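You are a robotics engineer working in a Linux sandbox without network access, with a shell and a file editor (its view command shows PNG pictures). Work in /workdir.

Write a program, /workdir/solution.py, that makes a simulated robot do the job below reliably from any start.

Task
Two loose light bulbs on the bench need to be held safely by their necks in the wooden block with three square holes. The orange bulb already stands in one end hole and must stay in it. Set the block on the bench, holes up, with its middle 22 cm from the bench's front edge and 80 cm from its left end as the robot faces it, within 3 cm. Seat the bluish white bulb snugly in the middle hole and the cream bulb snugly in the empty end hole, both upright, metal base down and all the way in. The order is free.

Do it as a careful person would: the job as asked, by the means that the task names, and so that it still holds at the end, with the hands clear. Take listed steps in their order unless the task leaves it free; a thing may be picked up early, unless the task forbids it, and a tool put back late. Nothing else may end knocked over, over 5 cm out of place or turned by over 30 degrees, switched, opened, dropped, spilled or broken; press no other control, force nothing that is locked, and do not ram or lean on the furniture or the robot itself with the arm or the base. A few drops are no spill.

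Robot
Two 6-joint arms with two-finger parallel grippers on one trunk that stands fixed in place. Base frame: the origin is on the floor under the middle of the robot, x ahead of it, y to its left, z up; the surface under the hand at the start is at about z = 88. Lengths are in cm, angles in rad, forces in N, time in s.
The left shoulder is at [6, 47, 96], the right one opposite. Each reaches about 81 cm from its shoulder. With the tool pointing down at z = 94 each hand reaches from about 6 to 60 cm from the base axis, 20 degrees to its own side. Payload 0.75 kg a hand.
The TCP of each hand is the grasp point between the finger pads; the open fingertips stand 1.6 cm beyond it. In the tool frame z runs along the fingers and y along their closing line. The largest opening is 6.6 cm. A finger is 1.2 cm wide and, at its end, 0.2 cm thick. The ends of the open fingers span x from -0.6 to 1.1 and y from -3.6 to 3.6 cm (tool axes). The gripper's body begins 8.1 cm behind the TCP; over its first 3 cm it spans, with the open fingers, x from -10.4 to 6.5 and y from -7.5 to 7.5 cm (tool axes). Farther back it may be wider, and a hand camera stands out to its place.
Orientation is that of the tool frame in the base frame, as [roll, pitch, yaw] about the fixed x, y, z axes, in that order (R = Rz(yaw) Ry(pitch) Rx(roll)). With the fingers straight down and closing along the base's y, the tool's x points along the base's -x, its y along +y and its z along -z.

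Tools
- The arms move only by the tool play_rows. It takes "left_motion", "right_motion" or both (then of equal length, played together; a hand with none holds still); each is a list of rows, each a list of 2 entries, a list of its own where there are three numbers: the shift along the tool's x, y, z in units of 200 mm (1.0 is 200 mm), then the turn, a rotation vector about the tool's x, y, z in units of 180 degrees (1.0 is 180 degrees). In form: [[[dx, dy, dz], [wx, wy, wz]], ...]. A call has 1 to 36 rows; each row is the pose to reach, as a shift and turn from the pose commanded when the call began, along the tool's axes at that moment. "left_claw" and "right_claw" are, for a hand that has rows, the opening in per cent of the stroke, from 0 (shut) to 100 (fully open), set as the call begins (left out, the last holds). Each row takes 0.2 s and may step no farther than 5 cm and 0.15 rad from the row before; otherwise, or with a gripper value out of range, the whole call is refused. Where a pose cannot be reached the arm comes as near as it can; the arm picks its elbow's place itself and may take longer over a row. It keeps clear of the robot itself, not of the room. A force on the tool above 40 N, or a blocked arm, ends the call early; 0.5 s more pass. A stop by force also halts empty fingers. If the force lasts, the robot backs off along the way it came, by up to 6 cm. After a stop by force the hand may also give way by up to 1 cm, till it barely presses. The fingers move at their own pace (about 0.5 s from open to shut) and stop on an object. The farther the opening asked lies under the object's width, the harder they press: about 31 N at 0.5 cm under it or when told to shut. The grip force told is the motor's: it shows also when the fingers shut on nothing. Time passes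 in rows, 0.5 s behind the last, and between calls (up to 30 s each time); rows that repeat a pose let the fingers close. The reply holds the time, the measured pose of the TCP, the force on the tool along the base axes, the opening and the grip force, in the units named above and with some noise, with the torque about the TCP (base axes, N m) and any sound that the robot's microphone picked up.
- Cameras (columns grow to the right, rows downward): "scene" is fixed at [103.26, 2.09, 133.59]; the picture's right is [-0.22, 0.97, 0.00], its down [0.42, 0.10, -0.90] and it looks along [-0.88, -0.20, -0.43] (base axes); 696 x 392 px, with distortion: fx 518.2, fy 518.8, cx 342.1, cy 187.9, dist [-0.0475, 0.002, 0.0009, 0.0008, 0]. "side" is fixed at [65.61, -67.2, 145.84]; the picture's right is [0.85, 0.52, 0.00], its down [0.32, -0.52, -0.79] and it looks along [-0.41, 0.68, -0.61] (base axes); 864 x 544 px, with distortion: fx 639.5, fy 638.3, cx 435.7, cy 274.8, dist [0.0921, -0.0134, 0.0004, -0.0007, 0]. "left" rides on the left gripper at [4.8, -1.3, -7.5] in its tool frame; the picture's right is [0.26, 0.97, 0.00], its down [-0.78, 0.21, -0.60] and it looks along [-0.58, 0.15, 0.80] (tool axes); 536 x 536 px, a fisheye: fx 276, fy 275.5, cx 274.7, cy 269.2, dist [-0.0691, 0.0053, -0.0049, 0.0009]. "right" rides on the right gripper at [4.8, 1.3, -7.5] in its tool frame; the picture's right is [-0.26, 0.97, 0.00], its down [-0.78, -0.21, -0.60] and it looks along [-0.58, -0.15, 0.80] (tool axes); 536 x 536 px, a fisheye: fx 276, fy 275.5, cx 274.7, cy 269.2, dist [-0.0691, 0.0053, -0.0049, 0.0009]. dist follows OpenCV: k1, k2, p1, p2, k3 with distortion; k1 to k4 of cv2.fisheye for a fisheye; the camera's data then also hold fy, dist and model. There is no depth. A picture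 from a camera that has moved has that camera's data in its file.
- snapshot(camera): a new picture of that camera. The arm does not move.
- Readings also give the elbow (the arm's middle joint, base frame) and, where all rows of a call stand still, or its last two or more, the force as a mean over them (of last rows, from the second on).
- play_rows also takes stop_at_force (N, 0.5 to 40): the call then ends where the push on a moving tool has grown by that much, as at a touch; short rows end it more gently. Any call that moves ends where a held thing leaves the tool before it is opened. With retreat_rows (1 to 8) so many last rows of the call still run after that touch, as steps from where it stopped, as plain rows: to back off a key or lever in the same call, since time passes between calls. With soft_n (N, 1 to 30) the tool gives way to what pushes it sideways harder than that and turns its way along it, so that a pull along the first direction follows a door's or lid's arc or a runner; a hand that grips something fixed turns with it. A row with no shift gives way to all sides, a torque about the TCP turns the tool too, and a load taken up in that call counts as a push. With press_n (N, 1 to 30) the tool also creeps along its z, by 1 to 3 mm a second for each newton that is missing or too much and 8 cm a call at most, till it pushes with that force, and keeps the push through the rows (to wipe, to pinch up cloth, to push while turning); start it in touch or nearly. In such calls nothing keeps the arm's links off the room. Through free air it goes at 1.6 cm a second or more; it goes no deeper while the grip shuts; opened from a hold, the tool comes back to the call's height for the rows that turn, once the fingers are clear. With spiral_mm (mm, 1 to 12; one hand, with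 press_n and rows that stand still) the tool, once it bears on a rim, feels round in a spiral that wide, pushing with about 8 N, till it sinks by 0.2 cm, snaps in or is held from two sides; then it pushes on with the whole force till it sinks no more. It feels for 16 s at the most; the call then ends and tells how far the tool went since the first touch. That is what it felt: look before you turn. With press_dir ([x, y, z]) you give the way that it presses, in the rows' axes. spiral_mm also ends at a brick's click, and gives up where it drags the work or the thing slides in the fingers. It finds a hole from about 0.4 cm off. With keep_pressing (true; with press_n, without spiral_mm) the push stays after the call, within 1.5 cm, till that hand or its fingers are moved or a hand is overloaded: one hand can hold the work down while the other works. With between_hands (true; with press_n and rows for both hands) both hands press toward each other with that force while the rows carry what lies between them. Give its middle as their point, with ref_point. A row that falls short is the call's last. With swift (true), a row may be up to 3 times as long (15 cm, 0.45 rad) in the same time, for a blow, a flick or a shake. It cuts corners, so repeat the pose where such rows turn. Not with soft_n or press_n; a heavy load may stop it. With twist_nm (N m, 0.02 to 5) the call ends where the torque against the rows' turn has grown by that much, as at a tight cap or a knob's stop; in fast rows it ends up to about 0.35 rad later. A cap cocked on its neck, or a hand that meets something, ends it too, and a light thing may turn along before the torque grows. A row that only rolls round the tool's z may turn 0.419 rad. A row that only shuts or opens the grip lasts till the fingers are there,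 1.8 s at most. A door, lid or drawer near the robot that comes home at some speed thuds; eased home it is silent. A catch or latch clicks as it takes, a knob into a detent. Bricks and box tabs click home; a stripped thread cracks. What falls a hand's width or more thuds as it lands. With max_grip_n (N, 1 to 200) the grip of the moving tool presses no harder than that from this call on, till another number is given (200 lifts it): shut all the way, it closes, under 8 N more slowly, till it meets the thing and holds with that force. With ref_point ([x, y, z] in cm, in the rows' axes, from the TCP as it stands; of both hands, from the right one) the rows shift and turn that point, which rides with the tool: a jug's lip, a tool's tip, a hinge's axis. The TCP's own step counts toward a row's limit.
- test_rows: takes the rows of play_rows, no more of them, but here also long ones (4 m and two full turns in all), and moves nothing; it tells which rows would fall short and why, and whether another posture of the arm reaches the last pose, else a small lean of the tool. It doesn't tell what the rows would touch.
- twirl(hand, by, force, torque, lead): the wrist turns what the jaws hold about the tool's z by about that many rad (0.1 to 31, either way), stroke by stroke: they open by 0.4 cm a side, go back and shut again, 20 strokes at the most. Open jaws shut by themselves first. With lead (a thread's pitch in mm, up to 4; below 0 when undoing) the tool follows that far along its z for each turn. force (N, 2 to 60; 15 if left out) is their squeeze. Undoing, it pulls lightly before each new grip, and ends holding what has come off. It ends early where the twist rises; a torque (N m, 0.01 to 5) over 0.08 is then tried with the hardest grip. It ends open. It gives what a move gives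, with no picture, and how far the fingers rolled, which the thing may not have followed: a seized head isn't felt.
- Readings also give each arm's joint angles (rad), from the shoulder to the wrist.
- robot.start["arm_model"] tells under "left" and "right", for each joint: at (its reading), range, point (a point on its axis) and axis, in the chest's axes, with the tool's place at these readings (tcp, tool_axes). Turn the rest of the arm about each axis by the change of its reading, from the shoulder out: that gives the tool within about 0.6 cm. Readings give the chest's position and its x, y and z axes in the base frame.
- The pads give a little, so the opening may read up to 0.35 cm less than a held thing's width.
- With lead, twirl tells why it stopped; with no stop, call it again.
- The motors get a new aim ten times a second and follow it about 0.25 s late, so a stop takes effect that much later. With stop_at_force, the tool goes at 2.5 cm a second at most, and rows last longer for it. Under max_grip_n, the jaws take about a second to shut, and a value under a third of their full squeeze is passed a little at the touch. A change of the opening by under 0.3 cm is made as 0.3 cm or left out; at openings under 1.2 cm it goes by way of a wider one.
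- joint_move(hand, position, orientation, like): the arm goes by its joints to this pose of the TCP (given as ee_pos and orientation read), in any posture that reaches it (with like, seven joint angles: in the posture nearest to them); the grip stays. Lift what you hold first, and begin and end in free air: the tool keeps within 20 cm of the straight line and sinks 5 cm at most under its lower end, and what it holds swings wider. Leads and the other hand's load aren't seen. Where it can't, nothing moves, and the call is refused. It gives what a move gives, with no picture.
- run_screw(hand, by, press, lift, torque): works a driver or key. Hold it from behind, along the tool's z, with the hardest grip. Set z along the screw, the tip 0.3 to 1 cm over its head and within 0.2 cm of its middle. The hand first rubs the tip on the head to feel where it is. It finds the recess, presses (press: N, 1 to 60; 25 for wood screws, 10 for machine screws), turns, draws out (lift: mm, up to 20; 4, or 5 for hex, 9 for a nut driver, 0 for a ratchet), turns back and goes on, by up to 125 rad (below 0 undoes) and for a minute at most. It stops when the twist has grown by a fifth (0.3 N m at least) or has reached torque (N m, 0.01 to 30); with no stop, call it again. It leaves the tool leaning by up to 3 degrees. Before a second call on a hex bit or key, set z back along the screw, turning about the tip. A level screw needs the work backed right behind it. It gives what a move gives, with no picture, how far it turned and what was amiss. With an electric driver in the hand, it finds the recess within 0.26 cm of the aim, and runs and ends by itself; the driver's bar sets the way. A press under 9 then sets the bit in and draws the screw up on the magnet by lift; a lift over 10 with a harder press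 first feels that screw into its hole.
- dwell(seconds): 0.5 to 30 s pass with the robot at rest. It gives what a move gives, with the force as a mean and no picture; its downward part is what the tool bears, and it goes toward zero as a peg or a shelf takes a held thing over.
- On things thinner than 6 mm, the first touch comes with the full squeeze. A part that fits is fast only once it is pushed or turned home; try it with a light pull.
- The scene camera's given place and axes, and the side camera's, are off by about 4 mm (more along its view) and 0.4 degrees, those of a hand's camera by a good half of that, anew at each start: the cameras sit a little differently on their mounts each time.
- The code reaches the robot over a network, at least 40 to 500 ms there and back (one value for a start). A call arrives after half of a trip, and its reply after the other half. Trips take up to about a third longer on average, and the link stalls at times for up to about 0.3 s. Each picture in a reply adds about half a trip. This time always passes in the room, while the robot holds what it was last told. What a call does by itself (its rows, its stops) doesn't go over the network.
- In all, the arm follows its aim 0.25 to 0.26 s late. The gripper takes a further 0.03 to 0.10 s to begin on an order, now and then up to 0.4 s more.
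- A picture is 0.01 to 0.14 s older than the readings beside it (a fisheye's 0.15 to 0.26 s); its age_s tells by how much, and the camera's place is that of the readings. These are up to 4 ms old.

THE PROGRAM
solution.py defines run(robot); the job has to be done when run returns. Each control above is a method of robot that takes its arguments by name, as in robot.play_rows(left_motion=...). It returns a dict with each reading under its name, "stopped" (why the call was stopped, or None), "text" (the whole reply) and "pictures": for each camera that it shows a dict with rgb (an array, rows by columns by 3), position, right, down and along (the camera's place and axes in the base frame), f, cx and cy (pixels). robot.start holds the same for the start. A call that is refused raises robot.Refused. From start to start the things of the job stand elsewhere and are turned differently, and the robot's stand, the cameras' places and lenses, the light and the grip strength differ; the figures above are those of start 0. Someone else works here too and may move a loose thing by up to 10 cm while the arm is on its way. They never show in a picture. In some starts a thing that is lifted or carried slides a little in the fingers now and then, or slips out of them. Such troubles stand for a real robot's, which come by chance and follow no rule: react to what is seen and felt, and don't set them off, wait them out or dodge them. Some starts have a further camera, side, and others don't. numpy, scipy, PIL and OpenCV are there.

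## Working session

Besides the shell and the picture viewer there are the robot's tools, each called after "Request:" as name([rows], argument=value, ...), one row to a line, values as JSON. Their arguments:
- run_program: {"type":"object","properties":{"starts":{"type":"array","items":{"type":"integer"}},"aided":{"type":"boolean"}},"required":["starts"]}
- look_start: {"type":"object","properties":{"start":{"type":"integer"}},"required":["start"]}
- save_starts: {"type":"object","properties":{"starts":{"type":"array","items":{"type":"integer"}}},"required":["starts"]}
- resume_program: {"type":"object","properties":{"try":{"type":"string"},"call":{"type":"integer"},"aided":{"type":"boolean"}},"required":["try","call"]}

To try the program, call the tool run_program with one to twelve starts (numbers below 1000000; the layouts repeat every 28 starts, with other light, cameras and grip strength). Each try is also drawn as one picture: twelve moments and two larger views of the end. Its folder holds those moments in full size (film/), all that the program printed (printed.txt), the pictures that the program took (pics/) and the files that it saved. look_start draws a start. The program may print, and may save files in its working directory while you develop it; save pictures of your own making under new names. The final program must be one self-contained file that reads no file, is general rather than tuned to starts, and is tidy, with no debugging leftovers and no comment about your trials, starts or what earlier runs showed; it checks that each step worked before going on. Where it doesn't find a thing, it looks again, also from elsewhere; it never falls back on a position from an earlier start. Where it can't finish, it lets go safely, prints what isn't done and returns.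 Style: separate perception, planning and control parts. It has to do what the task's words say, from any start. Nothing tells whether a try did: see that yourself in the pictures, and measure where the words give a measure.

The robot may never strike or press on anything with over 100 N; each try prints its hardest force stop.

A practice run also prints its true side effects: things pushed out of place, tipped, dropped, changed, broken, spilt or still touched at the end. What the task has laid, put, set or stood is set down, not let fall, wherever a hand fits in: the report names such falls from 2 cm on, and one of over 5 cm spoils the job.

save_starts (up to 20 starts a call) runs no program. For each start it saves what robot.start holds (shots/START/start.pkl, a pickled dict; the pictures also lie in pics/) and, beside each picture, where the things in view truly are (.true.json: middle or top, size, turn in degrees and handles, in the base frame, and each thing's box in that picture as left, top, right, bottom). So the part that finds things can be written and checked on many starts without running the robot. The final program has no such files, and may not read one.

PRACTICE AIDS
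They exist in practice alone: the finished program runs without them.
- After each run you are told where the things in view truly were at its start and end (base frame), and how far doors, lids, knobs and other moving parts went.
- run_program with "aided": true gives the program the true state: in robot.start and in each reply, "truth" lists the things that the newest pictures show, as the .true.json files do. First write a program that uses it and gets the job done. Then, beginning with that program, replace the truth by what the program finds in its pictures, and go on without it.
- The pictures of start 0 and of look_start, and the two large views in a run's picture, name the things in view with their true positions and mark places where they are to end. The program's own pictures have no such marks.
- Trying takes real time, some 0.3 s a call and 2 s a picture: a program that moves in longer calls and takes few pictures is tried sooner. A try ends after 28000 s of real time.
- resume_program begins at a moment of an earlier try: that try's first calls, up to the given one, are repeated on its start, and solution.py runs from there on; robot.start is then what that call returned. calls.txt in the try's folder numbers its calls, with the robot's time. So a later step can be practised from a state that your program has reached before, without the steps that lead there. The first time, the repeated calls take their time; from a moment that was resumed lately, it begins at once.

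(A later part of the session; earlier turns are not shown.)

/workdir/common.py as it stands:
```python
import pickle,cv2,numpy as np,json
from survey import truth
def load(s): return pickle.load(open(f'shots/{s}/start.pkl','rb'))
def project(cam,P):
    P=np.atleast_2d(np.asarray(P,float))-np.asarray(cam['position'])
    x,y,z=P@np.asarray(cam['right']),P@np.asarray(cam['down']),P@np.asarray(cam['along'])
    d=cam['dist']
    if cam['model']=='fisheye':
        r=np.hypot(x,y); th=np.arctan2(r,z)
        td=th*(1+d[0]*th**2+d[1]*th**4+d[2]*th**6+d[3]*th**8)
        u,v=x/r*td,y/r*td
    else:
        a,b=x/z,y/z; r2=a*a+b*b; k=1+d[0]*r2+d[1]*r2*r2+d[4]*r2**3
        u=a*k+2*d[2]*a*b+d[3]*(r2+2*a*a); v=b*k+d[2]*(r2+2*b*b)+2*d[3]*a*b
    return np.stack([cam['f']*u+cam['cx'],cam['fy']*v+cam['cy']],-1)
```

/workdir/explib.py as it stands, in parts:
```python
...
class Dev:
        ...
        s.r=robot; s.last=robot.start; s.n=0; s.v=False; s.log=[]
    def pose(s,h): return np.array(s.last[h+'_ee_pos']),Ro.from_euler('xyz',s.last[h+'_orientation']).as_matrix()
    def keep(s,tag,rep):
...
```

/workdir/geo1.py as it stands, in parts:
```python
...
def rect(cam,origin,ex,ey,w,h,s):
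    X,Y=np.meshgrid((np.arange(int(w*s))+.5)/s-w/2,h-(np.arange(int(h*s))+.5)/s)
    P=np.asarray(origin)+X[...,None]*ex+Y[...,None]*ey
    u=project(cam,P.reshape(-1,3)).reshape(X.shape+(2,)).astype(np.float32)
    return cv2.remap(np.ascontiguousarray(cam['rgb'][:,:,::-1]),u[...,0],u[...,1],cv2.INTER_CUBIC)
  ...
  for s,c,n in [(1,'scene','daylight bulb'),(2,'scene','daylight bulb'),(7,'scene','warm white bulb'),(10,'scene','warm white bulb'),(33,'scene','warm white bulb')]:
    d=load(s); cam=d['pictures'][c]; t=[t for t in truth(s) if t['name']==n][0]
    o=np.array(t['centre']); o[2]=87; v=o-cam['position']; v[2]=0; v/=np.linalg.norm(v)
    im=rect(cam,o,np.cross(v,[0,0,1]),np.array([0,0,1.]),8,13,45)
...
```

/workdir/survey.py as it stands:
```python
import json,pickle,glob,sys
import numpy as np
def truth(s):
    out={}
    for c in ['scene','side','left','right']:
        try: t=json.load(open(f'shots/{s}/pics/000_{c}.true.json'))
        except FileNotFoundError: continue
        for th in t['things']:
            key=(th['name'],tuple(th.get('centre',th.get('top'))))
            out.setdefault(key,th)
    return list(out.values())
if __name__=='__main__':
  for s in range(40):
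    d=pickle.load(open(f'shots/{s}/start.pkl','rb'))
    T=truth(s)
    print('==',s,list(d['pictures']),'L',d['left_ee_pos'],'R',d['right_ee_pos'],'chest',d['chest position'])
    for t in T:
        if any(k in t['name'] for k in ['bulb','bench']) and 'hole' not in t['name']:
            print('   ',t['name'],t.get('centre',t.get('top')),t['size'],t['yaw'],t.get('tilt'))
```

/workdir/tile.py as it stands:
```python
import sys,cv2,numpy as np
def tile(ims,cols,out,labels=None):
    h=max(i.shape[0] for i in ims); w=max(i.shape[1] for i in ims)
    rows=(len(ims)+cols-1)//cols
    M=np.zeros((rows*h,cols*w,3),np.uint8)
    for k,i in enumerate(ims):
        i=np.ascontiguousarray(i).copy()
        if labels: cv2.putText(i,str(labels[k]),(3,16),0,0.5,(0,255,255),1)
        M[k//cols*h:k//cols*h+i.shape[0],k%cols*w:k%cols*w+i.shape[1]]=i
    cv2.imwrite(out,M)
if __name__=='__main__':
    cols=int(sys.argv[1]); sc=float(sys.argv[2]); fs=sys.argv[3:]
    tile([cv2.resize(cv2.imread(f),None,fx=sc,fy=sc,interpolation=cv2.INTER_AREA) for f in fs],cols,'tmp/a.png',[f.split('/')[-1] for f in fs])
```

View /workdir/tmp/a.png

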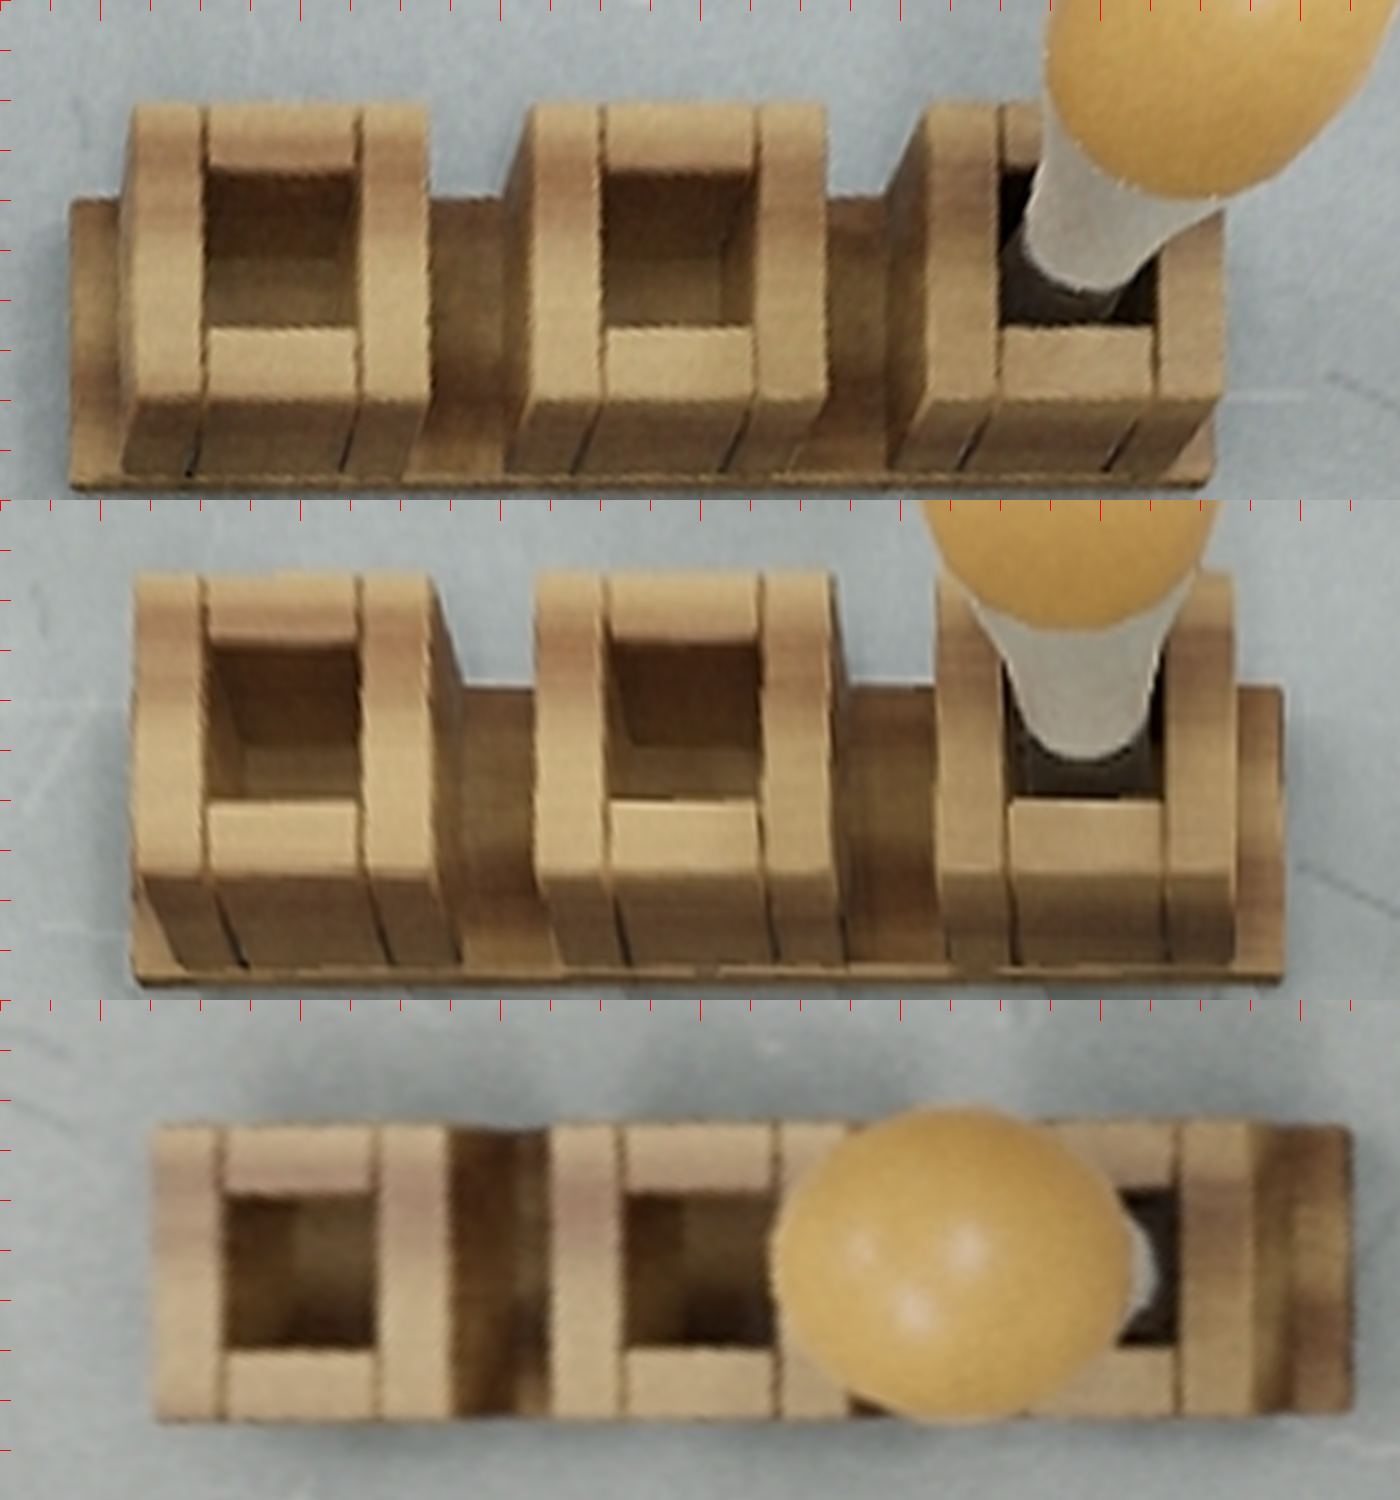

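```bash
cd /workdir; cat > geo3.py <<'E'
from common import *
from tile import tile
from geo1 import rect
from scipy.spatial.transform import Rotation as Ro
C=[]
for s in range(40):
    d=load(s)
    for h in('left','right'):
        p=np.array(d[h+'_ee_pos'])
        for c in('scene','side'):
            cam=d['pictures'][c]; v=p+[0,0,8]-cam['position']; dist=np.linalg.norm(v); v/=dist
            u=project(cam,[p+[0,0,24],p+[8,0,10],p-[8,0,0]])
            H,W=cam['rgb'].shape[:2]
            if (u>0).all() and (u[:,0]<W).all(): C.append((s,h,c,v,cam['f']/dist))
ims=[];lab=[]
for ax in (1,0):
    for s,h,c,v,px in sorted(C,key=lambda k:-abs(k[3][ax])-k[4]*0.01)[:3]:
        d=load(s); cam=d['pictures'][c]; p=np.array(d[h+'_ee_pos']); R=Ro.from_euler('xyz',d[h+'_orientation']).as_matrix()
        ex=R[:,1-ax]; S=22
        im=rect(cam,p+R[:,2]*3,ex,-R[:,2],26,29,S); im=(255*(im/255.)**0.55).astype(np.uint8)
        for k in range(-12,13,2):
            cv2.line(im,(int((k+13)*S),0),(int((k+13)*S),29*S),(0,0,255) if k==0 else (0,200,0),1) if k%4==0 else None
            cv2.putText(im,str(k),(int((k+13)*S),29*S-3),0,0.4,(0,0,255))
        for k in range(0,26,4): cv2.line(im,(0,int((26-k)*S)),(26*S,int((26-k)*S)),(0,200,0),1); cv2.putText(im,str(-k),(0,int((26-k)*S)),0,0.4,(0,0,255))
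        ims.append(im); lab.append(f'{s} {h} {c} {np.round(v,2)}')
tile(ims,3,'tmp/a.png',lab)
E
python3 geo3.py
```

```text
(no output)
```

View /workdir/tmp/a.png

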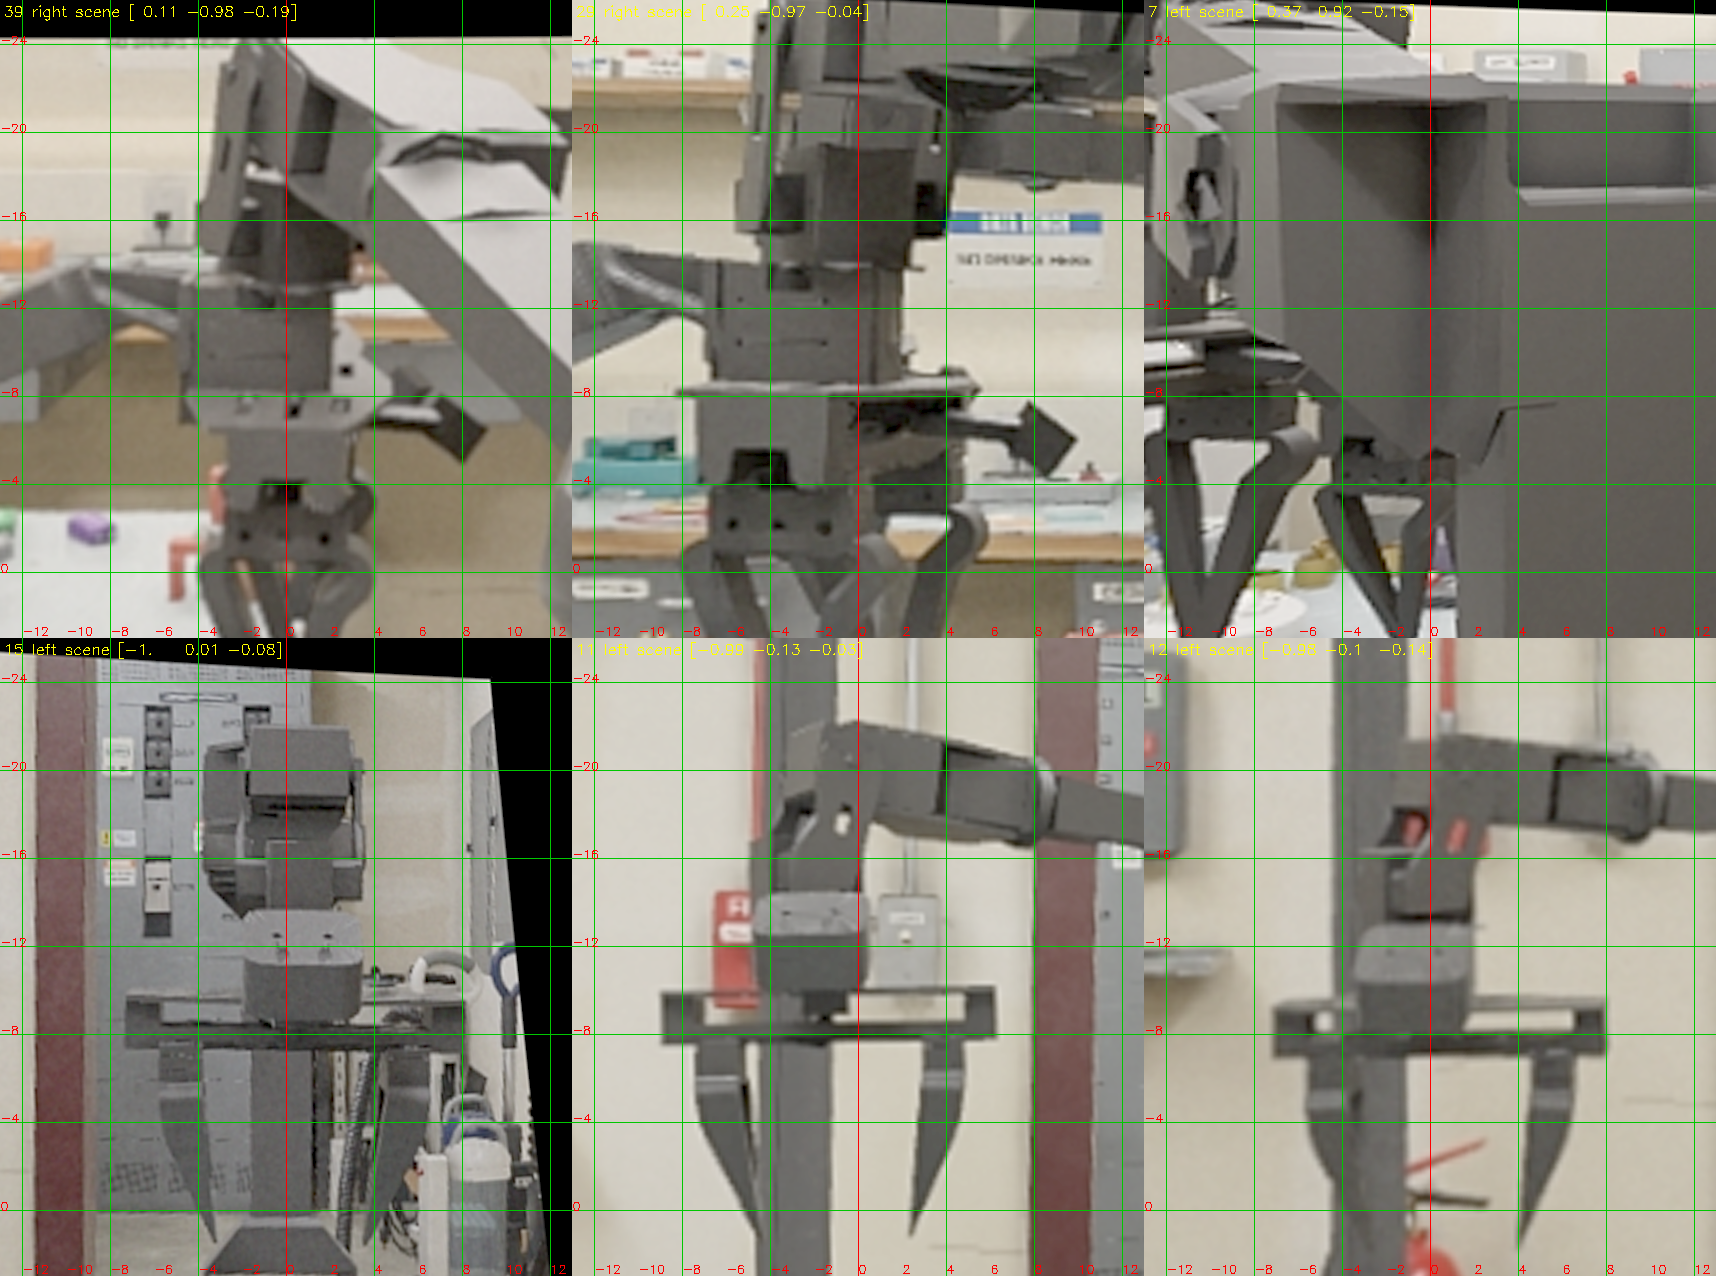

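```bash
mkdir -p /workdir/parts; cd /workdir; cat > parts/a_geometry.py <<'E'
"""Seat two light bulbs in a wooden block and set the block at its place on the bench.

The parts, in order: shapes, perception, planning, control, and the job itself.
Lengths are in cm, angles in rad, and places in the robot's base frame.
"""
import itertools
from dataclasses import dataclass, field, replace

import cv2
import numpy as np
from scipy import ndimage
from scipy.spatial.transform import Rotation

# ======================================================================================
# Shapes
# ======================================================================================

HANDS = ("left", "right")
UP = np.array([0.0, 0.0, 1.0])
DEG = np.pi / 180
BENCH_Z = 88.0
FULL_OPENING = 6.6

# The block's frame lies under its middle, x along its length towards the orange bulb.
BLOCK_LENGTH, BLOCK_WIDTH, BLOCK_HEIGHT, PLATE = 24.0, 6.0, 2.8, 0.5
COLLAR, HOLE = 5.9, 3.1
HOLE_OF = {"cream": -8.0, "bluish": 0.0, "orange": 8.0}

# A bulb's frame lies in the centre of its globe, z pointing away from the metal base.
GLOBE = 2.85
GLOBE_HEIGHT = 7.85
BASE_RADIUS, BASE_LENGTH = 1.24, 2.5
NECK = np.array([[2.6, 1.2], [3.7, 1.42], [4.6, 1.8], [5.6, 2.3], [6.3, 2.55]])  # height, radius
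BULB_BALLS = np.array([[0.0, GLOBE], [-2.3, 2.05], [-3.7, 1.5], [-5.2, 1.24], [-6.7, 1.24]])
LYING_HEIGHT, LYING_LEAN = 2.85, 78 * DEG


def unit(v):
    v = np.asarray(v, float)
    return v / np.maximum(np.linalg.norm(v, axis=-1, keepdims=True), 1e-12)


def norm(v):
    return np.linalg.norm(v, axis=-1)


def turn(rotvec):
    return Rotation.from_rotvec(rotvec).as_matrix()


def rotvec(matrix):
    return Rotation.from_matrix(matrix).as_rotvec()


def turn_onto(a, b):
    """The shortest turn that takes the direction a onto b."""
    axis = np.cross(a, b)
    return turn(unit(axis) * np.arctan2(norm(axis), np.dot(a, b)))


def level(azimuth):
    return np.array([np.cos(azimuth), np.sin(azimuth), 0.0])


def azimuth_of(v):
    return np.arctan2(v[1], v[0])


def wrapped(angle):
    return (angle + np.pi) % (2 * np.pi) - np.pi


class Pose:
    """A place p and an orientation R."""

    def __init__(self, p, R=None):
        self.p = np.array(p, float)
        self.R = np.eye(3) if R is None else np.array(R, float)

    def __matmul__(self, other):
        return Pose(self.place(other.p), self.R @ other.R)

    def __sub__(self, other):
        """The shift and the rotation vector that lead from other to self."""
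        return np.concatenate([self.p - other.p, rotvec(self.R @ other.R.T)])

    def __add__(self, step):
        return Pose(self.p + step[:3], turn(step[3:]) @ self.R)

    def inverse(self):
        return Pose(-self.R.T @ self.p, self.R.T)

    def place(self, points):
        return np.asarray(points, float) @ self.R.T + self.p

    def local(self, points):
        return (np.asarray(points, float) - self.p) @ self.R

    def shifted(self, shift):
        return Pose(self.p + shift, self.R)

    @property
    def z(self):
        return self.R[:, 2]

    @property
    def yaw(self):
        return azimuth_of(self.R[:, 0])

    @property
    def lean(self):
        return np.arccos(np.clip(self.R[2, 2], -1, 1))


def on_bench(x, y, yaw=0.0):
    return Pose([x, y, BENCH_Z], turn(UP * yaw))


def standing_bulb(x, y):
    return Pose([x, y, BENCH_Z + GLOBE_HEIGHT])


def lying_bulb(x, y, base_azimuth):
    axis = np.cos(LYING_LEAN) * UP - np.sin(LYING_LEAN) * level(base_azimuth)
    return Pose([x, y, BENCH_Z + LYING_HEIGHT], turn_onto(UP, axis))


def seated_bulb(block, name):
    return Pose(block.place([HOLE_OF[name], 0, PLATE + GLOBE_HEIGHT]))


def foot_of(bulb):
    return bulb.p - GLOBE_HEIGHT * bulb.z


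def bulb_balls(bulb):
    """Balls that fill a bulb, as rows of x, y, z and radius."""
    return np.column_stack([bulb.p + BULB_BALLS[:, :1] * bulb.z, BULB_BALLS[:, 1]])


def block_boxes():
    """The plate and the bars of the collars, each as its low and high corner."""
    outer, inner = COLLAR / 2, HOLE / 2
    boxes = [[[-BLOCK_LENGTH / 2, -BLOCK_WIDTH / 2, 0], [BLOCK_LENGTH / 2, BLOCK_WIDTH / 2, PLATE]]]
    for x, (a, b) in itertools.product(HOLE_OF.values(), [(-outer, -inner), (inner, outer)]):
        boxes.append([[x + a, -outer, PLATE], [x + b, outer, BLOCK_HEIGHT]])
        boxes.append([[x - inner, a, PLATE], [x + inner, b, BLOCK_HEIGHT]])
    return np.array(boxes, float)


def block_edges(spacing=0.45):
    """Points on the block's sharp edges, and the edges' directions there."""
    def square(x, half_x, half_y, z):
        return [np.array([x + a * half_x, b * half_y, z])
                for a, b in ((-1, -1), (1, -1), (1, 1), (-1, 1))]

    loops = [square(0, BLOCK_LENGTH / 2, BLOCK_WIDTH / 2, z) for z in (0, PLATE)]
    lines = []
    for x in HOLE_OF.values():
        loops += [square(x, side / 2, side / 2, BLOCK_HEIGHT) for side in (COLLAR, HOLE)]
        lines += [(top - (BLOCK_HEIGHT - PLATE) * UP, top) for top in loops[-2]]
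    lines += [(loop[k - 1], loop[k]) for loop in loops for k in range(4)]
    points, directions = [], []
    for a, b in lines:
        count = int(norm(b - a) / spacing)
        points += list(np.linspace(a, b, count + 1)[1:-1])
        directions += [unit(b - a)] * (count - 1)
    return np.array(points), np.array(directions)


BLOCK_BOXES = block_boxes()
BLOCK_EDGES = block_edges()
E
cat > parts/b_vision.py <<'E'


# ======================================================================================
# Perception: pictures
# ======================================================================================

FISHEYE_FIELD = 1.05
FINGER_OUTLINE = np.array([  # x, y beyond the pad, z in the tool's frame
    [-0.8, -0.2, 1.9], [0.9, -0.2, 1.9], [-0.8, 0.5, 1.9], [0.9, 0.5, 1.9],
    [-3.0, 0.2, -5.5], [3.0, 0.2, -5.5], [-3.0, 2.9, -4.5], [3.0, 2.9, -4.5]])


class View:
    """A picture with its camera. Its channels are brightness, warmth (red less blue) and
    greenness, all relative to the bench top, which takes out the light and the colour cast."""

    def __init__(self, picture, tool=None, opening=FULL_OPENING):
        axes = np.column_stack([picture[key] for key in ("right", "down", "along")])
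        self.told = Pose(picture["position"], Rotation.from_matrix(axes).as_matrix())
        self.pose = self.told
        self.tool = tool
        self.focal = np.array([picture["f"], picture.get("fy", picture["f"])], float)
        self.centre = np.array([picture["cx"], picture["cy"]], float)
        self.dist = np.array(picture.get("dist", np.zeros(5)), float)
        self.fisheye = picture.get("model") == "fisheye"
        rgb = np.asarray(picture["rgb"], np.float32)
        self.free = self._free_pixels(rgb.shape[:2], opening)
        red, green, blue = cv2.split(rgb / self._bench_colour(rgb))
        self.image = cv2.merge([(red + green + blue) / 3, red - blue, green - (red + blue) / 2])

    def lens(self, points):
        """Pixels of points that are given in the camera's frame; far off where out of sight."""
        x, y, z = np.moveaxis(points, -1, 0)
        radius = np.maximum(np.hypot(x, y), 1e-9)
        angle = np.arctan2(radius, z)
        if self.fisheye:
            scale = angle * np.polyval([*self.dist[3::-1], 1], angle ** 2) / radius
            flat = np.stack([x * scale, y * scale], -1)
        else:
            k1, k2, p1, p2, k3 = self.dist
            a, b = x / np.maximum(z, 1e-6), y / np.maximum(z, 1e-6)
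            r2 = a * a + b * b
            scale = np.polyval([k3, k2, k1, 1], np.minimum(r2, 4))
            flat = np.stack([a * scale + 2 * p1 * a * b + p2 * (r2 + 2 * a * a),
                             b * scale + 2 * p2 * a * b + p1 * (r2 + 2 * b * b)], -1)
        in_front = angle < (1.5 if self.fisheye else 1.0)
        return np.where(in_front[..., None], flat * self.focal + self.centre, -1e4)

    def project(self, points):
        return self.lens(self.pose.local(points))

    def sees(self, pixels):
        return sample(self.free, pixels) > 0.99

    def true_tool(self):
        """Where the tool truly is, going by the camera's fitted pose."""
        return self.pose @ self.told.inverse() @ self.tool

    def _free_pixels(self, shape, opening):
        """1 where the picture shows the room, 0 on its border and on the fingers."""
        free = np.zeros(shape, np.float32)
        free[2:-2, 2:-2] = 1
        if self.fisheye:
            rim = self.lens(np.array([np.sin(FISHEYE_FIELD), 0, np.cos(FISHEYE_FIELD)]))
            rows, columns = np.indices(shape)
            free *= np.hypot(columns - self.centre[0], rows - self.centre[1]) < rim[0] - self.centre[0]
        if self.tool is not None:
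            a, b = np.triu_indices(len(FINGER_OUTLINE), 1)
            wires = np.linspace(FINGER_OUTLINE[a], FINGER_OUTLINE[b], 12).reshape(-1, 3)
            for side in (-1, 1):
                pixels = self.project(self.tool.place((wires + [0, opening / 2, 0]) * [1, side, 1]))
                cv2.fillConvexPoly(free, cv2.convexHull(pixels[pixels[:, 0] > -1e3].astype(np.int32)), 0)
        return free

    def _bench_colour(self, rgb):
        """The colour of the bright, grey stretches at the bench's level in front of the robot."""
        pixels = self.project(level_grid((24, 64), (-60, 90), 0.7, BENCH_Z).reshape(-1, 3))
        pixels = pixels[self.sees(pixels)]
        if len(pixels) < 20:
            return np.full(3, 175, np.float32)
        colours = sample(rgb, pixels)
        greyness = colours.sum(1) * (1 - 2.5 * np.ptp(colours, axis=1) / (colours.max(1) + 1))
        return np.median(colours[greyness >= np.percentile(greyness, 55)], axis=0) + 1


def sample(image, pixels):
    """The image's values at any array of pixel positions; 0 outside the image."""
    pixels = np.asarray(pixels, np.float32)
    flat = pixels.reshape(-1, 2)
    padded = np.pad(flat, ((0, 512 - len(flat) % 512), (0, 0))).reshape(-1, 512, 2)
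    values = cv2.remap(image, padded, None, cv2.INTER_LINEAR)
    return values.reshape(-1, *image.shape[2:])[:len(flat)].reshape(pixels.shape[:-1] + image.shape[2:])


def level_grid(x_span, y_span, step, z):
    x, y = np.meshgrid(np.arange(*x_span, step), np.arange(*y_span, step), indexing="ij")
    return np.stack([x, y, np.full(x.shape, z)], -1)


def woodiness(colours):
    """From 0 for the bench and the white bulbs to 1 for wood, lit or shaded."""
    return np.clip((colours[..., 1] / (colours[..., 0] + 0.03) - 0.2) / 0.25, 0, 1)


# ======================================================================================
# Perception: outlines of the things, and fitting them to a picture's edges
# ======================================================================================

ANY_EDGE, WOOD_EDGE, BRIGHT_EDGE, DARK_LINE = range(4)
CHANNEL_WEIGHTS = np.array([1.0, 1.5, 3.0], np.float32)


@dataclass
class Outline:
    """Points on a thing's visible edges, a direction across each edge, and what each looks like.
    The direction points to the wooden or brighter side."""
    points: np.ndarray
    across: np.ndarray
    kinds: np.ndarray

    def __getitem__(self, chosen):
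        return Outline(self.points[chosen], self.across[chosen], self.kinds[chosen])


def hit_block(block, eye, rays):
    """How far each ray runs till it meets the block; infinite where it misses."""
    start, heading = block.local(eye), rays @ block.R + 1e-12
    planes = (BLOCK_BOXES[None] - start) / heading[:, None, None]
    enter, leave = planes.min(2).max(2), planes.max(2).min(2)
    return np.where((enter < leave) & (enter > 0), enter, np.inf).min(1)


def hit_balls(balls, eye, rays):
    """How far each ray runs till it meets one of the balls; infinite where it misses."""
    offsets = balls[:, :3] - eye
    along = rays @ offsets.T
    depth = balls[:, 3] ** 2 - (norm(offsets) ** 2 - along ** 2)
    reached = np.where((depth > 0) & (along > 0), along - np.sqrt(np.abs(depth)), np.inf)
    return reached.min(1, initial=np.inf)


def block_outline(block, eye):
    """The block's silhouette, and the rims of the collars' bright tops."""
    points = block.place(BLOCK_EDGES[0])
    distance = norm(points - eye)
    across = unit(np.cross(points - eye, BLOCK_EDGES[1] @ block.R.T))
    wood, top, met = [], [], []
    for side in (1, -1):
        rays = unit(points + side * 0.08 * across - eye)
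        reach = hit_block(block, eye, rays)
        wood.append(np.isfinite(reach))
        reach = np.where(wood[-1], reach, 1e3)
        top.append(np.abs(block.local(eye + rays * reach[:, None])[:, 2] - BLOCK_HEIGHT) < 1e-3)
        met.append(reach - distance)
    silhouette = wood[0] != wood[1]
    visible = (np.abs(np.minimum(*met)) < 0.45) & (silhouette | (top[0] != top[1]))
    sign = np.where(np.where(silhouette, wood[0], top[0]), 1.0, -1.0)
    return Outline(points, across * sign[:, None], np.where(silhouette, WOOD_EDGE, BRIGHT_EDGE))[visible]


def bulb_outline(bulb, eye):
    """A bulb's silhouette and the dark ring above its base."""
    here = bulb.local(eye)
    range_, height = max(np.hypot(*here[:2]), 1e-6), here[2] + GLOBE_HEIGHT
    facing = azimuth_of(here)

    def on_wall(heights, radii, angles):
        out = np.column_stack([np.cos(facing + angles), np.sin(facing + angles), 0 * angles])
        return out * np.c_[radii] + np.outer(heights - GLOBE_HEIGHT, UP), out

    to_eye, distance = unit(here), max(norm(here), GLOBE + 0.1)
    angles = np.linspace(0, 2 * np.pi, 48, endpoint=False)
    out = np.column_stack([np.cos(angles), np.sin(angles), 0 * angles]) @ turn_onto(UP, to_eye).T
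    globe = GLOBE * (out * np.sqrt(1 - (GLOBE / distance) ** 2) + to_eye * GLOBE / distance)
    parts = [(globe, out)]

    heights = np.r_[np.linspace(0.5, BASE_LENGTH - 0.3, 7), np.linspace(NECK[0, 0] + 0.3, NECK[-1, 0], 12)]
    on_neck = heights > BASE_LENGTH
    radii = np.where(on_neck, np.interp(heights, *NECK.T), BASE_RADIUS)
    slopes = on_neck * (np.interp(heights + 0.1, *NECK.T) - np.interp(heights - 0.1, *NECK.T)) / 0.2
    cosine = (radii + slopes * (height - heights)) / range_
    grazed = np.abs(cosine) < 1
    for side in (1, -1):
        wall, out = on_wall(heights[grazed], radii[grazed], side * np.arccos(cosine[grazed]))
        parts.append((wall, out - np.outer(slopes[grazed], UP)))

    arc = np.linspace(-1.1, 1.1, 10)
    for level_, radius, angles in ((0.05, BASE_RADIUS - 0.1, arc + np.pi * (height < 0)),
                                   (BASE_LENGTH, BASE_RADIUS, arc)):
        rim, out = on_wall(np.full(10, level_), np.full(10, radius), angles)
        parts.append((rim, np.cross(rim - here, np.cross(UP, out))))

    points, across = (np.concatenate(column) for column in zip(*parts))
    index = np.arange(len(points))
    kinds = np.where(index >= len(points) - 10, DARK_LINE, ANY_EDGE)
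    balls, rays = bulb_balls(Pose([0, 0, 0])), unit(points - here)
    globe_reach = hit_balls(balls[:1] - [0, 0, 0, 0.1], here, rays)
    hidden = np.where(index < len(globe), np.isfinite(hit_balls(balls[1:], here, rays)),
                      np.where(kinds == DARK_LINE, globe_reach < norm(points - here), np.isfinite(globe_reach)))
    return Outline(bulb.place(points), unit(across) @ bulb.R.T, kinds)[~hidden]


def bench_outline(bench, eye):
    """The bench top's front edge and left end; its frame lies in the corner between them."""
    front, end = np.arange(1.0, 150.0, 0.8), np.arange(1.0, 30.0, 0.5)
    points = np.concatenate([np.outer(front, [0, -1, 0]), np.outer(end, [1, 0, 0])])
    across = np.concatenate([np.tile([1, 0, 0], (len(front), 1)), np.tile([0, -1, 0], (len(end), 1))])
    return Outline(bench.place(points), across @ bench.R.T, np.full(len(points), BRIGHT_EDGE))


OUTLINE_OF = {"block": block_outline, "bench": bench_outline}


def visible_outline(view, name, things):
    """The part of a thing's outline that neither the fingers nor the other things hide."""
    eye = view.pose.p
    outline = OUTLINE_OF.get(name, bulb_outline)(things[name], eye)
    outline = outline[view.sees(view.project(outline.points))]
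    rays, distance = unit(outline.points - eye), norm(outline.points - eye)
    clear = np.ones(len(rays), bool)
    for other, pose in things.items():
        if other == "block" != name:
            clear &= hit_block(pose, eye, rays) > distance - 0.1
        elif other not in (name, "block", "bench"):
            clear &= hit_balls(bulb_balls(pose) + [0, 0, 0, 0.2], eye, rays) > distance
    return outline[clear]


def pixel_normals(view, outline):
    """The outline's pixels, and the unit normals of its edges in the picture."""
    pixels = view.project(outline.points)
    along = np.cross(unit(outline.points - view.pose.p), outline.across)
    if np.any(outline.kinds == BRIGHT_EDGE):
        along = np.where(np.abs(outline.across[:, 2:]) < 1e-6, np.cross(UP, outline.across), along)
    normals = unit(view.project(outline.points + 0.01 * along) - pixels)[:, ::-1] * [1, -1]
    side = np.sum(normals * (view.project(outline.points + 0.01 * outline.across) - pixels), 1)
    return pixels, normals * np.where(side < 0, -1, 1)[:, None]


def find_edges(view, pixels, normals, kinds, reach):
    """For each outline point: how far along its normal the picture's edge lies, and how clear it is."""
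    offsets = np.arange(-reach - 4, reach + 5, dtype=float)
    lines = pixels[:, None] + offsets[:, None] * normals[:, None]
    sideways = (normals[:, ::-1] * [1, -1])[:, None]
    profile = sum(sample(view.image, lines + k * sideways) for k in (-2, -1, 0, 1, 2)) / 5
    slope = ndimage.gaussian_filter1d(profile, 1.0, axis=1, order=1)
    trough = ndimage.gaussian_filter1d(profile[..., 0], 1.2, axis=1, order=2)
    wood_gain = ndimage.gaussian_filter1d(woodiness(profile), 2.0, axis=1, order=1)
    strength = np.choose(kinds[:, None], [
        norm(slope * CHANNEL_WEIGHTS) / 0.012,
        (slope[..., 1] - 0.5 * slope[..., 0]) * (wood_gain > 0.04) / 0.04,
        slope[..., 0] / 0.025,
        trough / 0.012])
    before, peak, after = strength[:, 3:-5], strength[:, 4:-4], strength[:, 5:-3]
    open_view = ndimage.minimum_filter1d(view.sees(lines), 5, axis=1)[:, 4:-4]
    clearness = np.where((peak >= before) & (peak > after) & (peak > 0.3) & open_view, peak / (1 + np.abs(peak)), 0)
    best = np.argmax(clearness * np.exp(-0.5 * (offsets[4:-4] / reach) ** 2), 1)
    before, peak, after, clearness = (a[np.arange(len(best)), best] for a in (before, peak, after, clearness))
    return best - reach + 0.5 * (after - before) / np.maximum(2 * peak - before - after, 1e-6) * (clearness > 0), clearness


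def edge_terms(view, name, things, reach):
    """What the picture's edges ask of a thing: its outline's points, how each point's pixel moves
    across its edge with the point, and each edge's offset and clearness."""
    outline = visible_outline(view, name, things)
    if not len(outline.points):
        return np.zeros((0, 3)), np.zeros((0, 3)), np.zeros(0), np.zeros(0)
    pixels, normals = pixel_normals(view, outline)
    offsets, clearness = find_edges(view, pixels, normals, outline.kinds, reach)
    moved = view.project(outline.points[:, None] + 0.01 * np.eye(3)) - pixels[:, None]
    return outline.points, np.sum(moved * normals[:, None], 2) / 0.01, offsets, clearness


def fit(view, things, spreads, reaches=(6, 4, 3, 3)):
    """Move the things named in spreads, and the "camera" if named, till the outlines lie on the
    picture's edges. spreads gives each one's uncertainty in shift and turn, which holds it back.
    Returns the fitted things; the view's pose is changed in place."""
    names = list(spreads)
    poses = {**things, "camera": view.pose}
    priors = dict(poses)
    stiffness = 1 / np.concatenate([spreads[name] for name in names]) ** 2
    for reach in reaches:
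        current = {name: poses[name] for name in things}
        rows, offsets, weights = [], [], []
        for name in (name for name in names if name != "camera"):
            points, gradient, offset, clearness = edge_terms(view, name, current, reach)
            row = np.zeros((len(points), len(names), 6))
            for moved, sign in ((name, 1), ("camera", -1)):
                if moved in names:
                    row[:, names.index(moved)] = sign * np.hstack([gradient, np.cross(points - poses[moved].p, gradient)])
            rows.append(row.reshape(len(points), 6 * len(names)))
            offsets.append(offset)
            weights.append(clearness)
        rows, offsets, weights = np.concatenate(rows), np.concatenate(offsets), np.concatenate(weights)
        drift = np.concatenate([poses[name] - priors[name] for name in names])
        step = np.zeros(len(drift))
        for tolerance in (reach, reach * 0.5, reach * 0.35, reach * 0.35):
            trust = weights / (1 + ((offsets - rows @ step) / tolerance) ** 2) / (1.2 + 0.3 * reach) ** 2
            step = np.linalg.solve((rows.T * trust) @ rows + np.diag(stiffness),
                                   (rows.T * trust) @ offsets - stiffness * drift)
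        for name, change in zip(names, step.reshape(-1, 6)):
            poses[name] = poses[name] + change
        view.pose = poses["camera"]
    return {name: poses[name] for name in things}


def support(view, name, things):
    """The share of a thing's visible outline that lies on edges, and the number of its points."""
    points, gradient, offsets, clearness = edge_terms(view, name, things, 5)
    tolerance = 1.2 + 0.07 * norm(gradient)
    return (np.mean((np.abs(offsets) < tolerance) & (clearness > 0)) if len(points) else 0.0), len(points)


def spread(shift, height, lean, yaw):
    return np.array([shift, shift, height, lean, lean, yaw])
E
cat > dev.py <<'E'
import pickle,json,glob,sys,os,time
exec(''.join(open(f).read() for f in sorted(glob.glob('/workdir/parts/[a-z]_*.py'))))
from survey import truth
from tile import tile
def load(s): return pickle.load(open(f'/workdir/shots/{s}/start.pkl','rb'))
NAMES={'warm white bulb':'cream','daylight bulb':'bluish','amber bulb':'orange'}
def true_things(T):
    out={}
    for t in T:
        if t['name']=='bulb holding block': out['block']=on_bench(*t['centre'][:2],t['yaw']*DEG)
        elif t['name']=='repair bench top': out['bench']=on_bench(t['top'][0]-38,t['top'][1]+90)
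        elif t['name'] in NAMES and t.get('tilt',0)<8: out[NAMES[t['name']]]=Pose(np.array(t['centre'])+[0,0,GLOBE_HEIGHT-5.3])
    return out
def start_things(s):
    T=true_things(truth(s%28+28) if s%28<12 else []); T.update(true_things(truth(s%28))); return T
def mkview(r,c):
    tool=Pose(r[c+'_ee_pos'],Rotation.from_euler('xyz',r[c+'_orientation']).as_matrix()) if c in HANDS else None
    v=View(r['pictures'][c],tool,r.get(c+'_opening',6.6)); v.rgb=r['pictures'][c]['rgb']; return v
def draw(v,things,sc=1.0):
    im=cv2.resize(np.ascontiguousarray(v.rgb[:,:,::-1]),None,fx=sc,fy=sc,interpolation=cv2.INTER_CUBIC)
    cs,_=cv2.findContours(cv2.resize(v.free,None,fx=sc,fy=sc).astype(np.uint8),cv2.RETR_LIST,cv2.CHAIN_APPROX_NONE); cv2.drawContours(im,cs,-1,(255,0,255),1)
    for n in things:
        o=visible_outline(v,n,things)
        for u,k in zip(v.project(o.points),o.kinds): cv2.circle(im,tuple(((u+.5)*sc).astype(int)),1,[(0,0,255),(0,255,0),(255,0,0),(0,255,255)][k],-1)
    return im
E
cat > t1.py <<'E'
from dev import *
ims=[];lab=[]
for s in (4,20,23,1):
  L=pickle.load(open(f'runs/008_start{s}/log.pkl','rb')); T0=start_things(s); err={}
  for tag,r in L:
    if not tag.startswith('snap') or 'scene' in tag or 'corner' in tag: continue
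    c=tag.split()[1]; v=mkview(r,c); T={**T0,**true_things(r['truth'])}; T.pop('bench',0)
    t=time.time()
    if c in err: v.pose=v.told@err[c]
    sp={'camera':spread(1,1,4*DEG,4*DEG),**{n:spread(.05,.05,.001,.001) for n in T}}
    held={'right':'cream','left':'bluish'}[c]
    if tag.split()[2] in('held','above','above2','in'): sp[held]=spread(.3,.3,2*DEG,.001)
    F=fit(v,T,sp,(24,20,16,12,8,6,4,3,3))
    err[c]=v.told.inverse()@v.pose
    d=v.true_tool()-v.tool
    print(s,tag[5:].ljust(13),'tcp',np.round(d[:3],2),'rot',np.round(d[3:]/DEG,1),'tool',np.round(v.tool.R.T@d[3:]/DEG,1),{n[:3]:(round(float(a),2),b) for n in F for a,b in [support(v,n,F)] if b},f'{time.time()-t:.1f}s')
    if s==20 and tag.split()[2] in('far','near','above2'): ims.append(draw(v,F)); lab.append(tag)
tile(ims,3,'tmp/a.png',lab)
E
python3 t1.py | awk 'NR<=36'
```

```text
4 right far     tcp [-0.3   0.05 -0.33] rot [-0.1 -1.8  0.3] tool [ 0.8 -1.1 -1.2] {'blo': (1.0, 213), 'blu': (1.0, 57), 'cre': (0.95, 95), 'ora': (0.91, 74)} 0.6s
4 right near    tcp [-0.26  0.3  -0.15] rot [-0.5 -1.8  0.8] tool [ 0.6 -0.8 -1.7] {'blo': (0.98, 117), 'cre': (0.86, 95), 'ora': (1.0, 41)} 0.5s
4 right around  tcp [-0.36  0.3  -0.02] rot [-0.3 -1.5  0.9] tool [ 0.3 -0.7 -1.6] {'blo': (0.97, 99), 'cre': (0.86, 86)} 0.5s
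4 right held    tcp [-0.35  0.18  0.18] rot [-0.4 -0.8  0.8] tool [ 0.  -0.2 -1.2] {'blo': (1.0, 126), 'blu': (0.94, 16), 'cre': (0.99, 76)} 0.5s
4 right above   tcp [-0.28  0.25  0.09] rot [-0.6 -0.7  0.8] tool [ 0.  -0.2 -1.2] {'blo': (0.99, 232), 'blu': (0.98, 63), 'cre': (0.96, 76), 'ora': (0.93, 46)} 0.3s
4 right above2  tcp [-0.33  0.26  0.14] rot [-0.5 -0.9  0.9] tool [ 0.1 -0.3 -1.3] {'blo': (0.99, 240), 'blu': (0.98, 53), 'cre': (0.92, 77), 'ora': (0.85, 33)} 0.4s
4 right in      tcp [-0.29  0.31  0.16] rot [-0.6 -0.2  0.9] tool [-0.2  0.3 -1.1] {'blo': (0.98, 219), 'blu': (0.76, 49), 'cre': (0.87, 62), 'ora': (0.81, 16)} 0.4s
4 right out     tcp [-0.08  0.21 -0.07] rot [-0.2 -0.9  1.1] tool [-0.3 -0.6 -1.3] {'blo': (0.99, 234), 'blu': (0.98, 42), 'cre': (0.92, 78), 'ora': (0.78, 23)} 0.4s
4 left far      tcp [ 0.53  0.36 -1.05] rot [-2.2  3.6  0.8] tool [ 2.4  1.  -3.4] {'blo': (0.98, 210), 'blu': (0.97, 95), 'cre': (0.85, 26), 'ora': (0.85, 68)} 0.4s
4 left near     tcp [ 0.9   0.45 -0.8 ] rot [-1.5  3.9  1.9] tool [ 1.4  1.6 -4.1] {'blo': (0.83, 66), 'blu': (0.89, 95), 'ora': (0.8, 20)} 0.3s
4 left around   tcp [ 0.95  0.63 -0.73] rot [-1.5  3.6  2.1] tool [ 1.1  1.5 -4. ] {'blo': (0.93, 29), 'blu': (0.93, 82), 'ora': (1.0, 3)} 0.3s
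4 left held     tcp [ 0.86  0.74 -0.4 ] rot [-1.3  4.9  2.3] tool [ 1.5  2.5 -4.8] {'blo': (0.94, 159), 'blu': (0.95, 73), 'ora': (0.79, 24)} 0.3s
4 left above    tcp [ 0.96  0.77 -0.68] rot [-1.7  4.2  0.9] tool [ 2.4  1.  -3.7] {'blo': (0.98, 147), 'blu': (0.97, 71), 'cre': (0.96, 49), 'ora': (1.0, 23)} 0.3s
4 left above2   tcp [ 0.94  0.78 -0.55] rot [-1.   4.3  1.2] tool [ 2.   1.6 -3.7] {'blo': (0.99, 129), 'blu': (0.97, 71), 'cre': (0.89, 36), 'ora': (0.81, 37)} 0.3s
4 left in       tcp [ 0.94  0.74 -0.54] rot [-0.8  4.4  1.3] tool [ 2.   1.8 -3.9] {'blo': (1.0, 134), 'blu': (1.0, 71), 'cre': (0.9, 30), 'ora': (0.88, 33)} 0.3s
4 left out      tcp [ 1.1   0.66 -0.78] rot [-1.4  4.7  1. ] tool [ 2.7  1.5 -3.9] {'blo': (0.93, 173), 'blu': (0.91, 78), 'cre': (0.93, 42), 'ora': (0.95, 88)} 0.3s
20 right far     tcp [-0.11 -0.29 -0.51] rot [-0.3 -2.1  2.3] tool [-0.5 -1.5 -2.7] {'blo': (1.0, 210), 'blu': (0.98, 60), 'cre': (0.99, 95), 'ora': (0.95, 39)} 0.3s
20 right near    tcp [ 0.14 -0.32 -0.37] rot [-0.2 -1.8  2.4] tool [-0.8 -1.3 -2.6] {'blo': (0.93, 92), 'blu': (1.0, 12), 'cre': (0.93, 95)} 0.2s
20 right around  tcp [ 0.12 -0.3  -0.25] rot [-0.9 -1.3  1.5] tool [-0.  -0.5 -2.2] {'blo': (0.92, 36), 'cre': (0.97, 80)} 0.3s
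20 right held    tcp [ 0.03 -0.39  0.06] rot [-0.7 -0.6  1.7] tool [-0.6 -0.1 -1.9] {'blo': (0.96, 160), 'blu': (0.75, 28), 'cre': (0.97, 77), 'ora': (0.25, 4)} 0.3s
20 right above   tcp [ 0.06 -0.38 -0.04] rot [-0.8 -1.4  1.9] tool [-0.3 -0.5 -2.4] {'blo': (0.99, 222), 'blu': (0.97, 62), 'cre': (1.0, 77), 'ora': (0.95, 43)} 0.4s
20 right above2  tcp [ 0.05 -0.31 -0.07] rot [-0.8 -1.5  2. ] tool [-0.3 -0.6 -2.5] {'blo': (1.0, 222), 'blu': (0.96, 54), 'cre': (0.97, 77), 'ora': (0.94, 34)} 0.5s
20 right in      tcp [ 0.13 -0.34 -0.06] rot [-0.9 -0.9  1.9] tool [-0.5 -0.1 -2.2] {'blo': (0.99, 205), 'blu': (0.91, 35), 'cre': (0.93, 61), 'ora': (0.8, 15)} 0.4s
20 right out     tcp [ 0.19 -0.26 -0.26] rot [-0.3 -1.2  2.1] tool [-0.7 -0.7 -2.3] {'blo': (0.98, 235), 'blu': (0.95, 39), 'cre': (0.9, 78), 'ora': (0.62, 21)} 0.4s
20 left far      tcp [ 0.27  0.84 -0.87] rot [-2.3  3.3  1.9] tool [ 1.5  1.1 -4. ] {'blo': (1.0, 196), 'blu': (0.98, 95), 'cre': (0.83, 47), 'ora': (0.9, 68)} 0.4s
20 left near     tcp [ 0.38  0.81 -0.68] rot [-2.2  3.5  2.3] tool [ 1.1  1.3 -4.3] {'blo': (0.93, 153), 'blu': (0.92, 95), 'cre': (0.0, 1), 'ora': (0.92, 25)} 0.2s
20 left around   tcp [ 0.36  0.76 -0.54] rot [-1.6  3.7  2.6] tool [ 0.7  1.8 -4.4] {'blo': (0.88, 78), 'blu': (0.93, 84), 'ora': (0.6, 5)} 0.2s
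20 left held     tcp [ 0.2   0.92 -0.3 ] rot [-1.5  3.8  2.7] tool [ 0.6  2.  -4.4] {'blo': (0.98, 220), 'blu': (0.94, 71), 'cre': (0.7, 23), 'ora': (0.87, 47)} 0.2s
20 left above    tcp [ 0.3   0.94 -0.27] rot [-1.4  3.5  2.3] tool [ 0.9  1.3 -4.1] {'blo': (1.0, 149), 'blu': (0.99, 72), 'cre': (0.94, 54), 'ora': (0.76, 41)} 0.2s
20 left above2   tcp [ 0.35  0.98 -0.24] rot [-0.9  3.7  2.4] tool [ 0.8  1.8 -4.1] {'blo': (0.99, 161), 'blu': (1.0, 71), 'cre': (0.91, 35), 'ora': (0.92, 38)} 0.2s
20 left in       tcp [ 0.52  0.99 -0.39] rot [-1.4  3.9  1.8] tool [ 1.4  1.5 -4.1] {'blo': (0.99, 161), 'blu': (0.97, 71), 'cre': (0.93, 41), 'ora': (0.88, 33)} 0.2s
20 left out      tcp [ 0.57  0.8  -0.43] rot [-1.   4.   2.2] tool [ 1.2  1.9 -4.1] {'blo': (0.99, 205), 'blu': (0.91, 81), 'cre': (0.92, 49), 'ora': (0.94, 86)} 0.2s
23 right far     tcp [ 0.09  0.14 -0.61] rot [ 1.8 -0.6 -0.3] tool [-0.5 -1.5  1. ] {'blo': (1.0, 245), 'blu': (0.9, 50), 'cre': (0.96, 96), 'ora': (0.86, 51)} 0.2s
23 right near    tcp [ 0.43 -0.21 -0.56] rot [ 2.6 -1.1  1.5] tool [-2.  -2.5 -0.1] {'blo': (0.39, 51), 'cre': (0.92, 95), 'ora': (0.33, 27)} 0.2s
23 right around  tcp [ 0.51  0.01 -0.29] rot [1.2 0.8 3.6] tool [-3.6 -0.1 -1.5] {'cre': (0.93, 80), 'ora': (1.0, 2)} 0.1s
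23 right held    tcp [ 0.42 -0.06 -0.33] rot [ 1.9  0.3 -0.9] tool [-0.6 -1.   1.8] {'blo': (0.9, 29), 'blu': (0.92, 12), 'cre': (0.96, 77)} 0.2s
```

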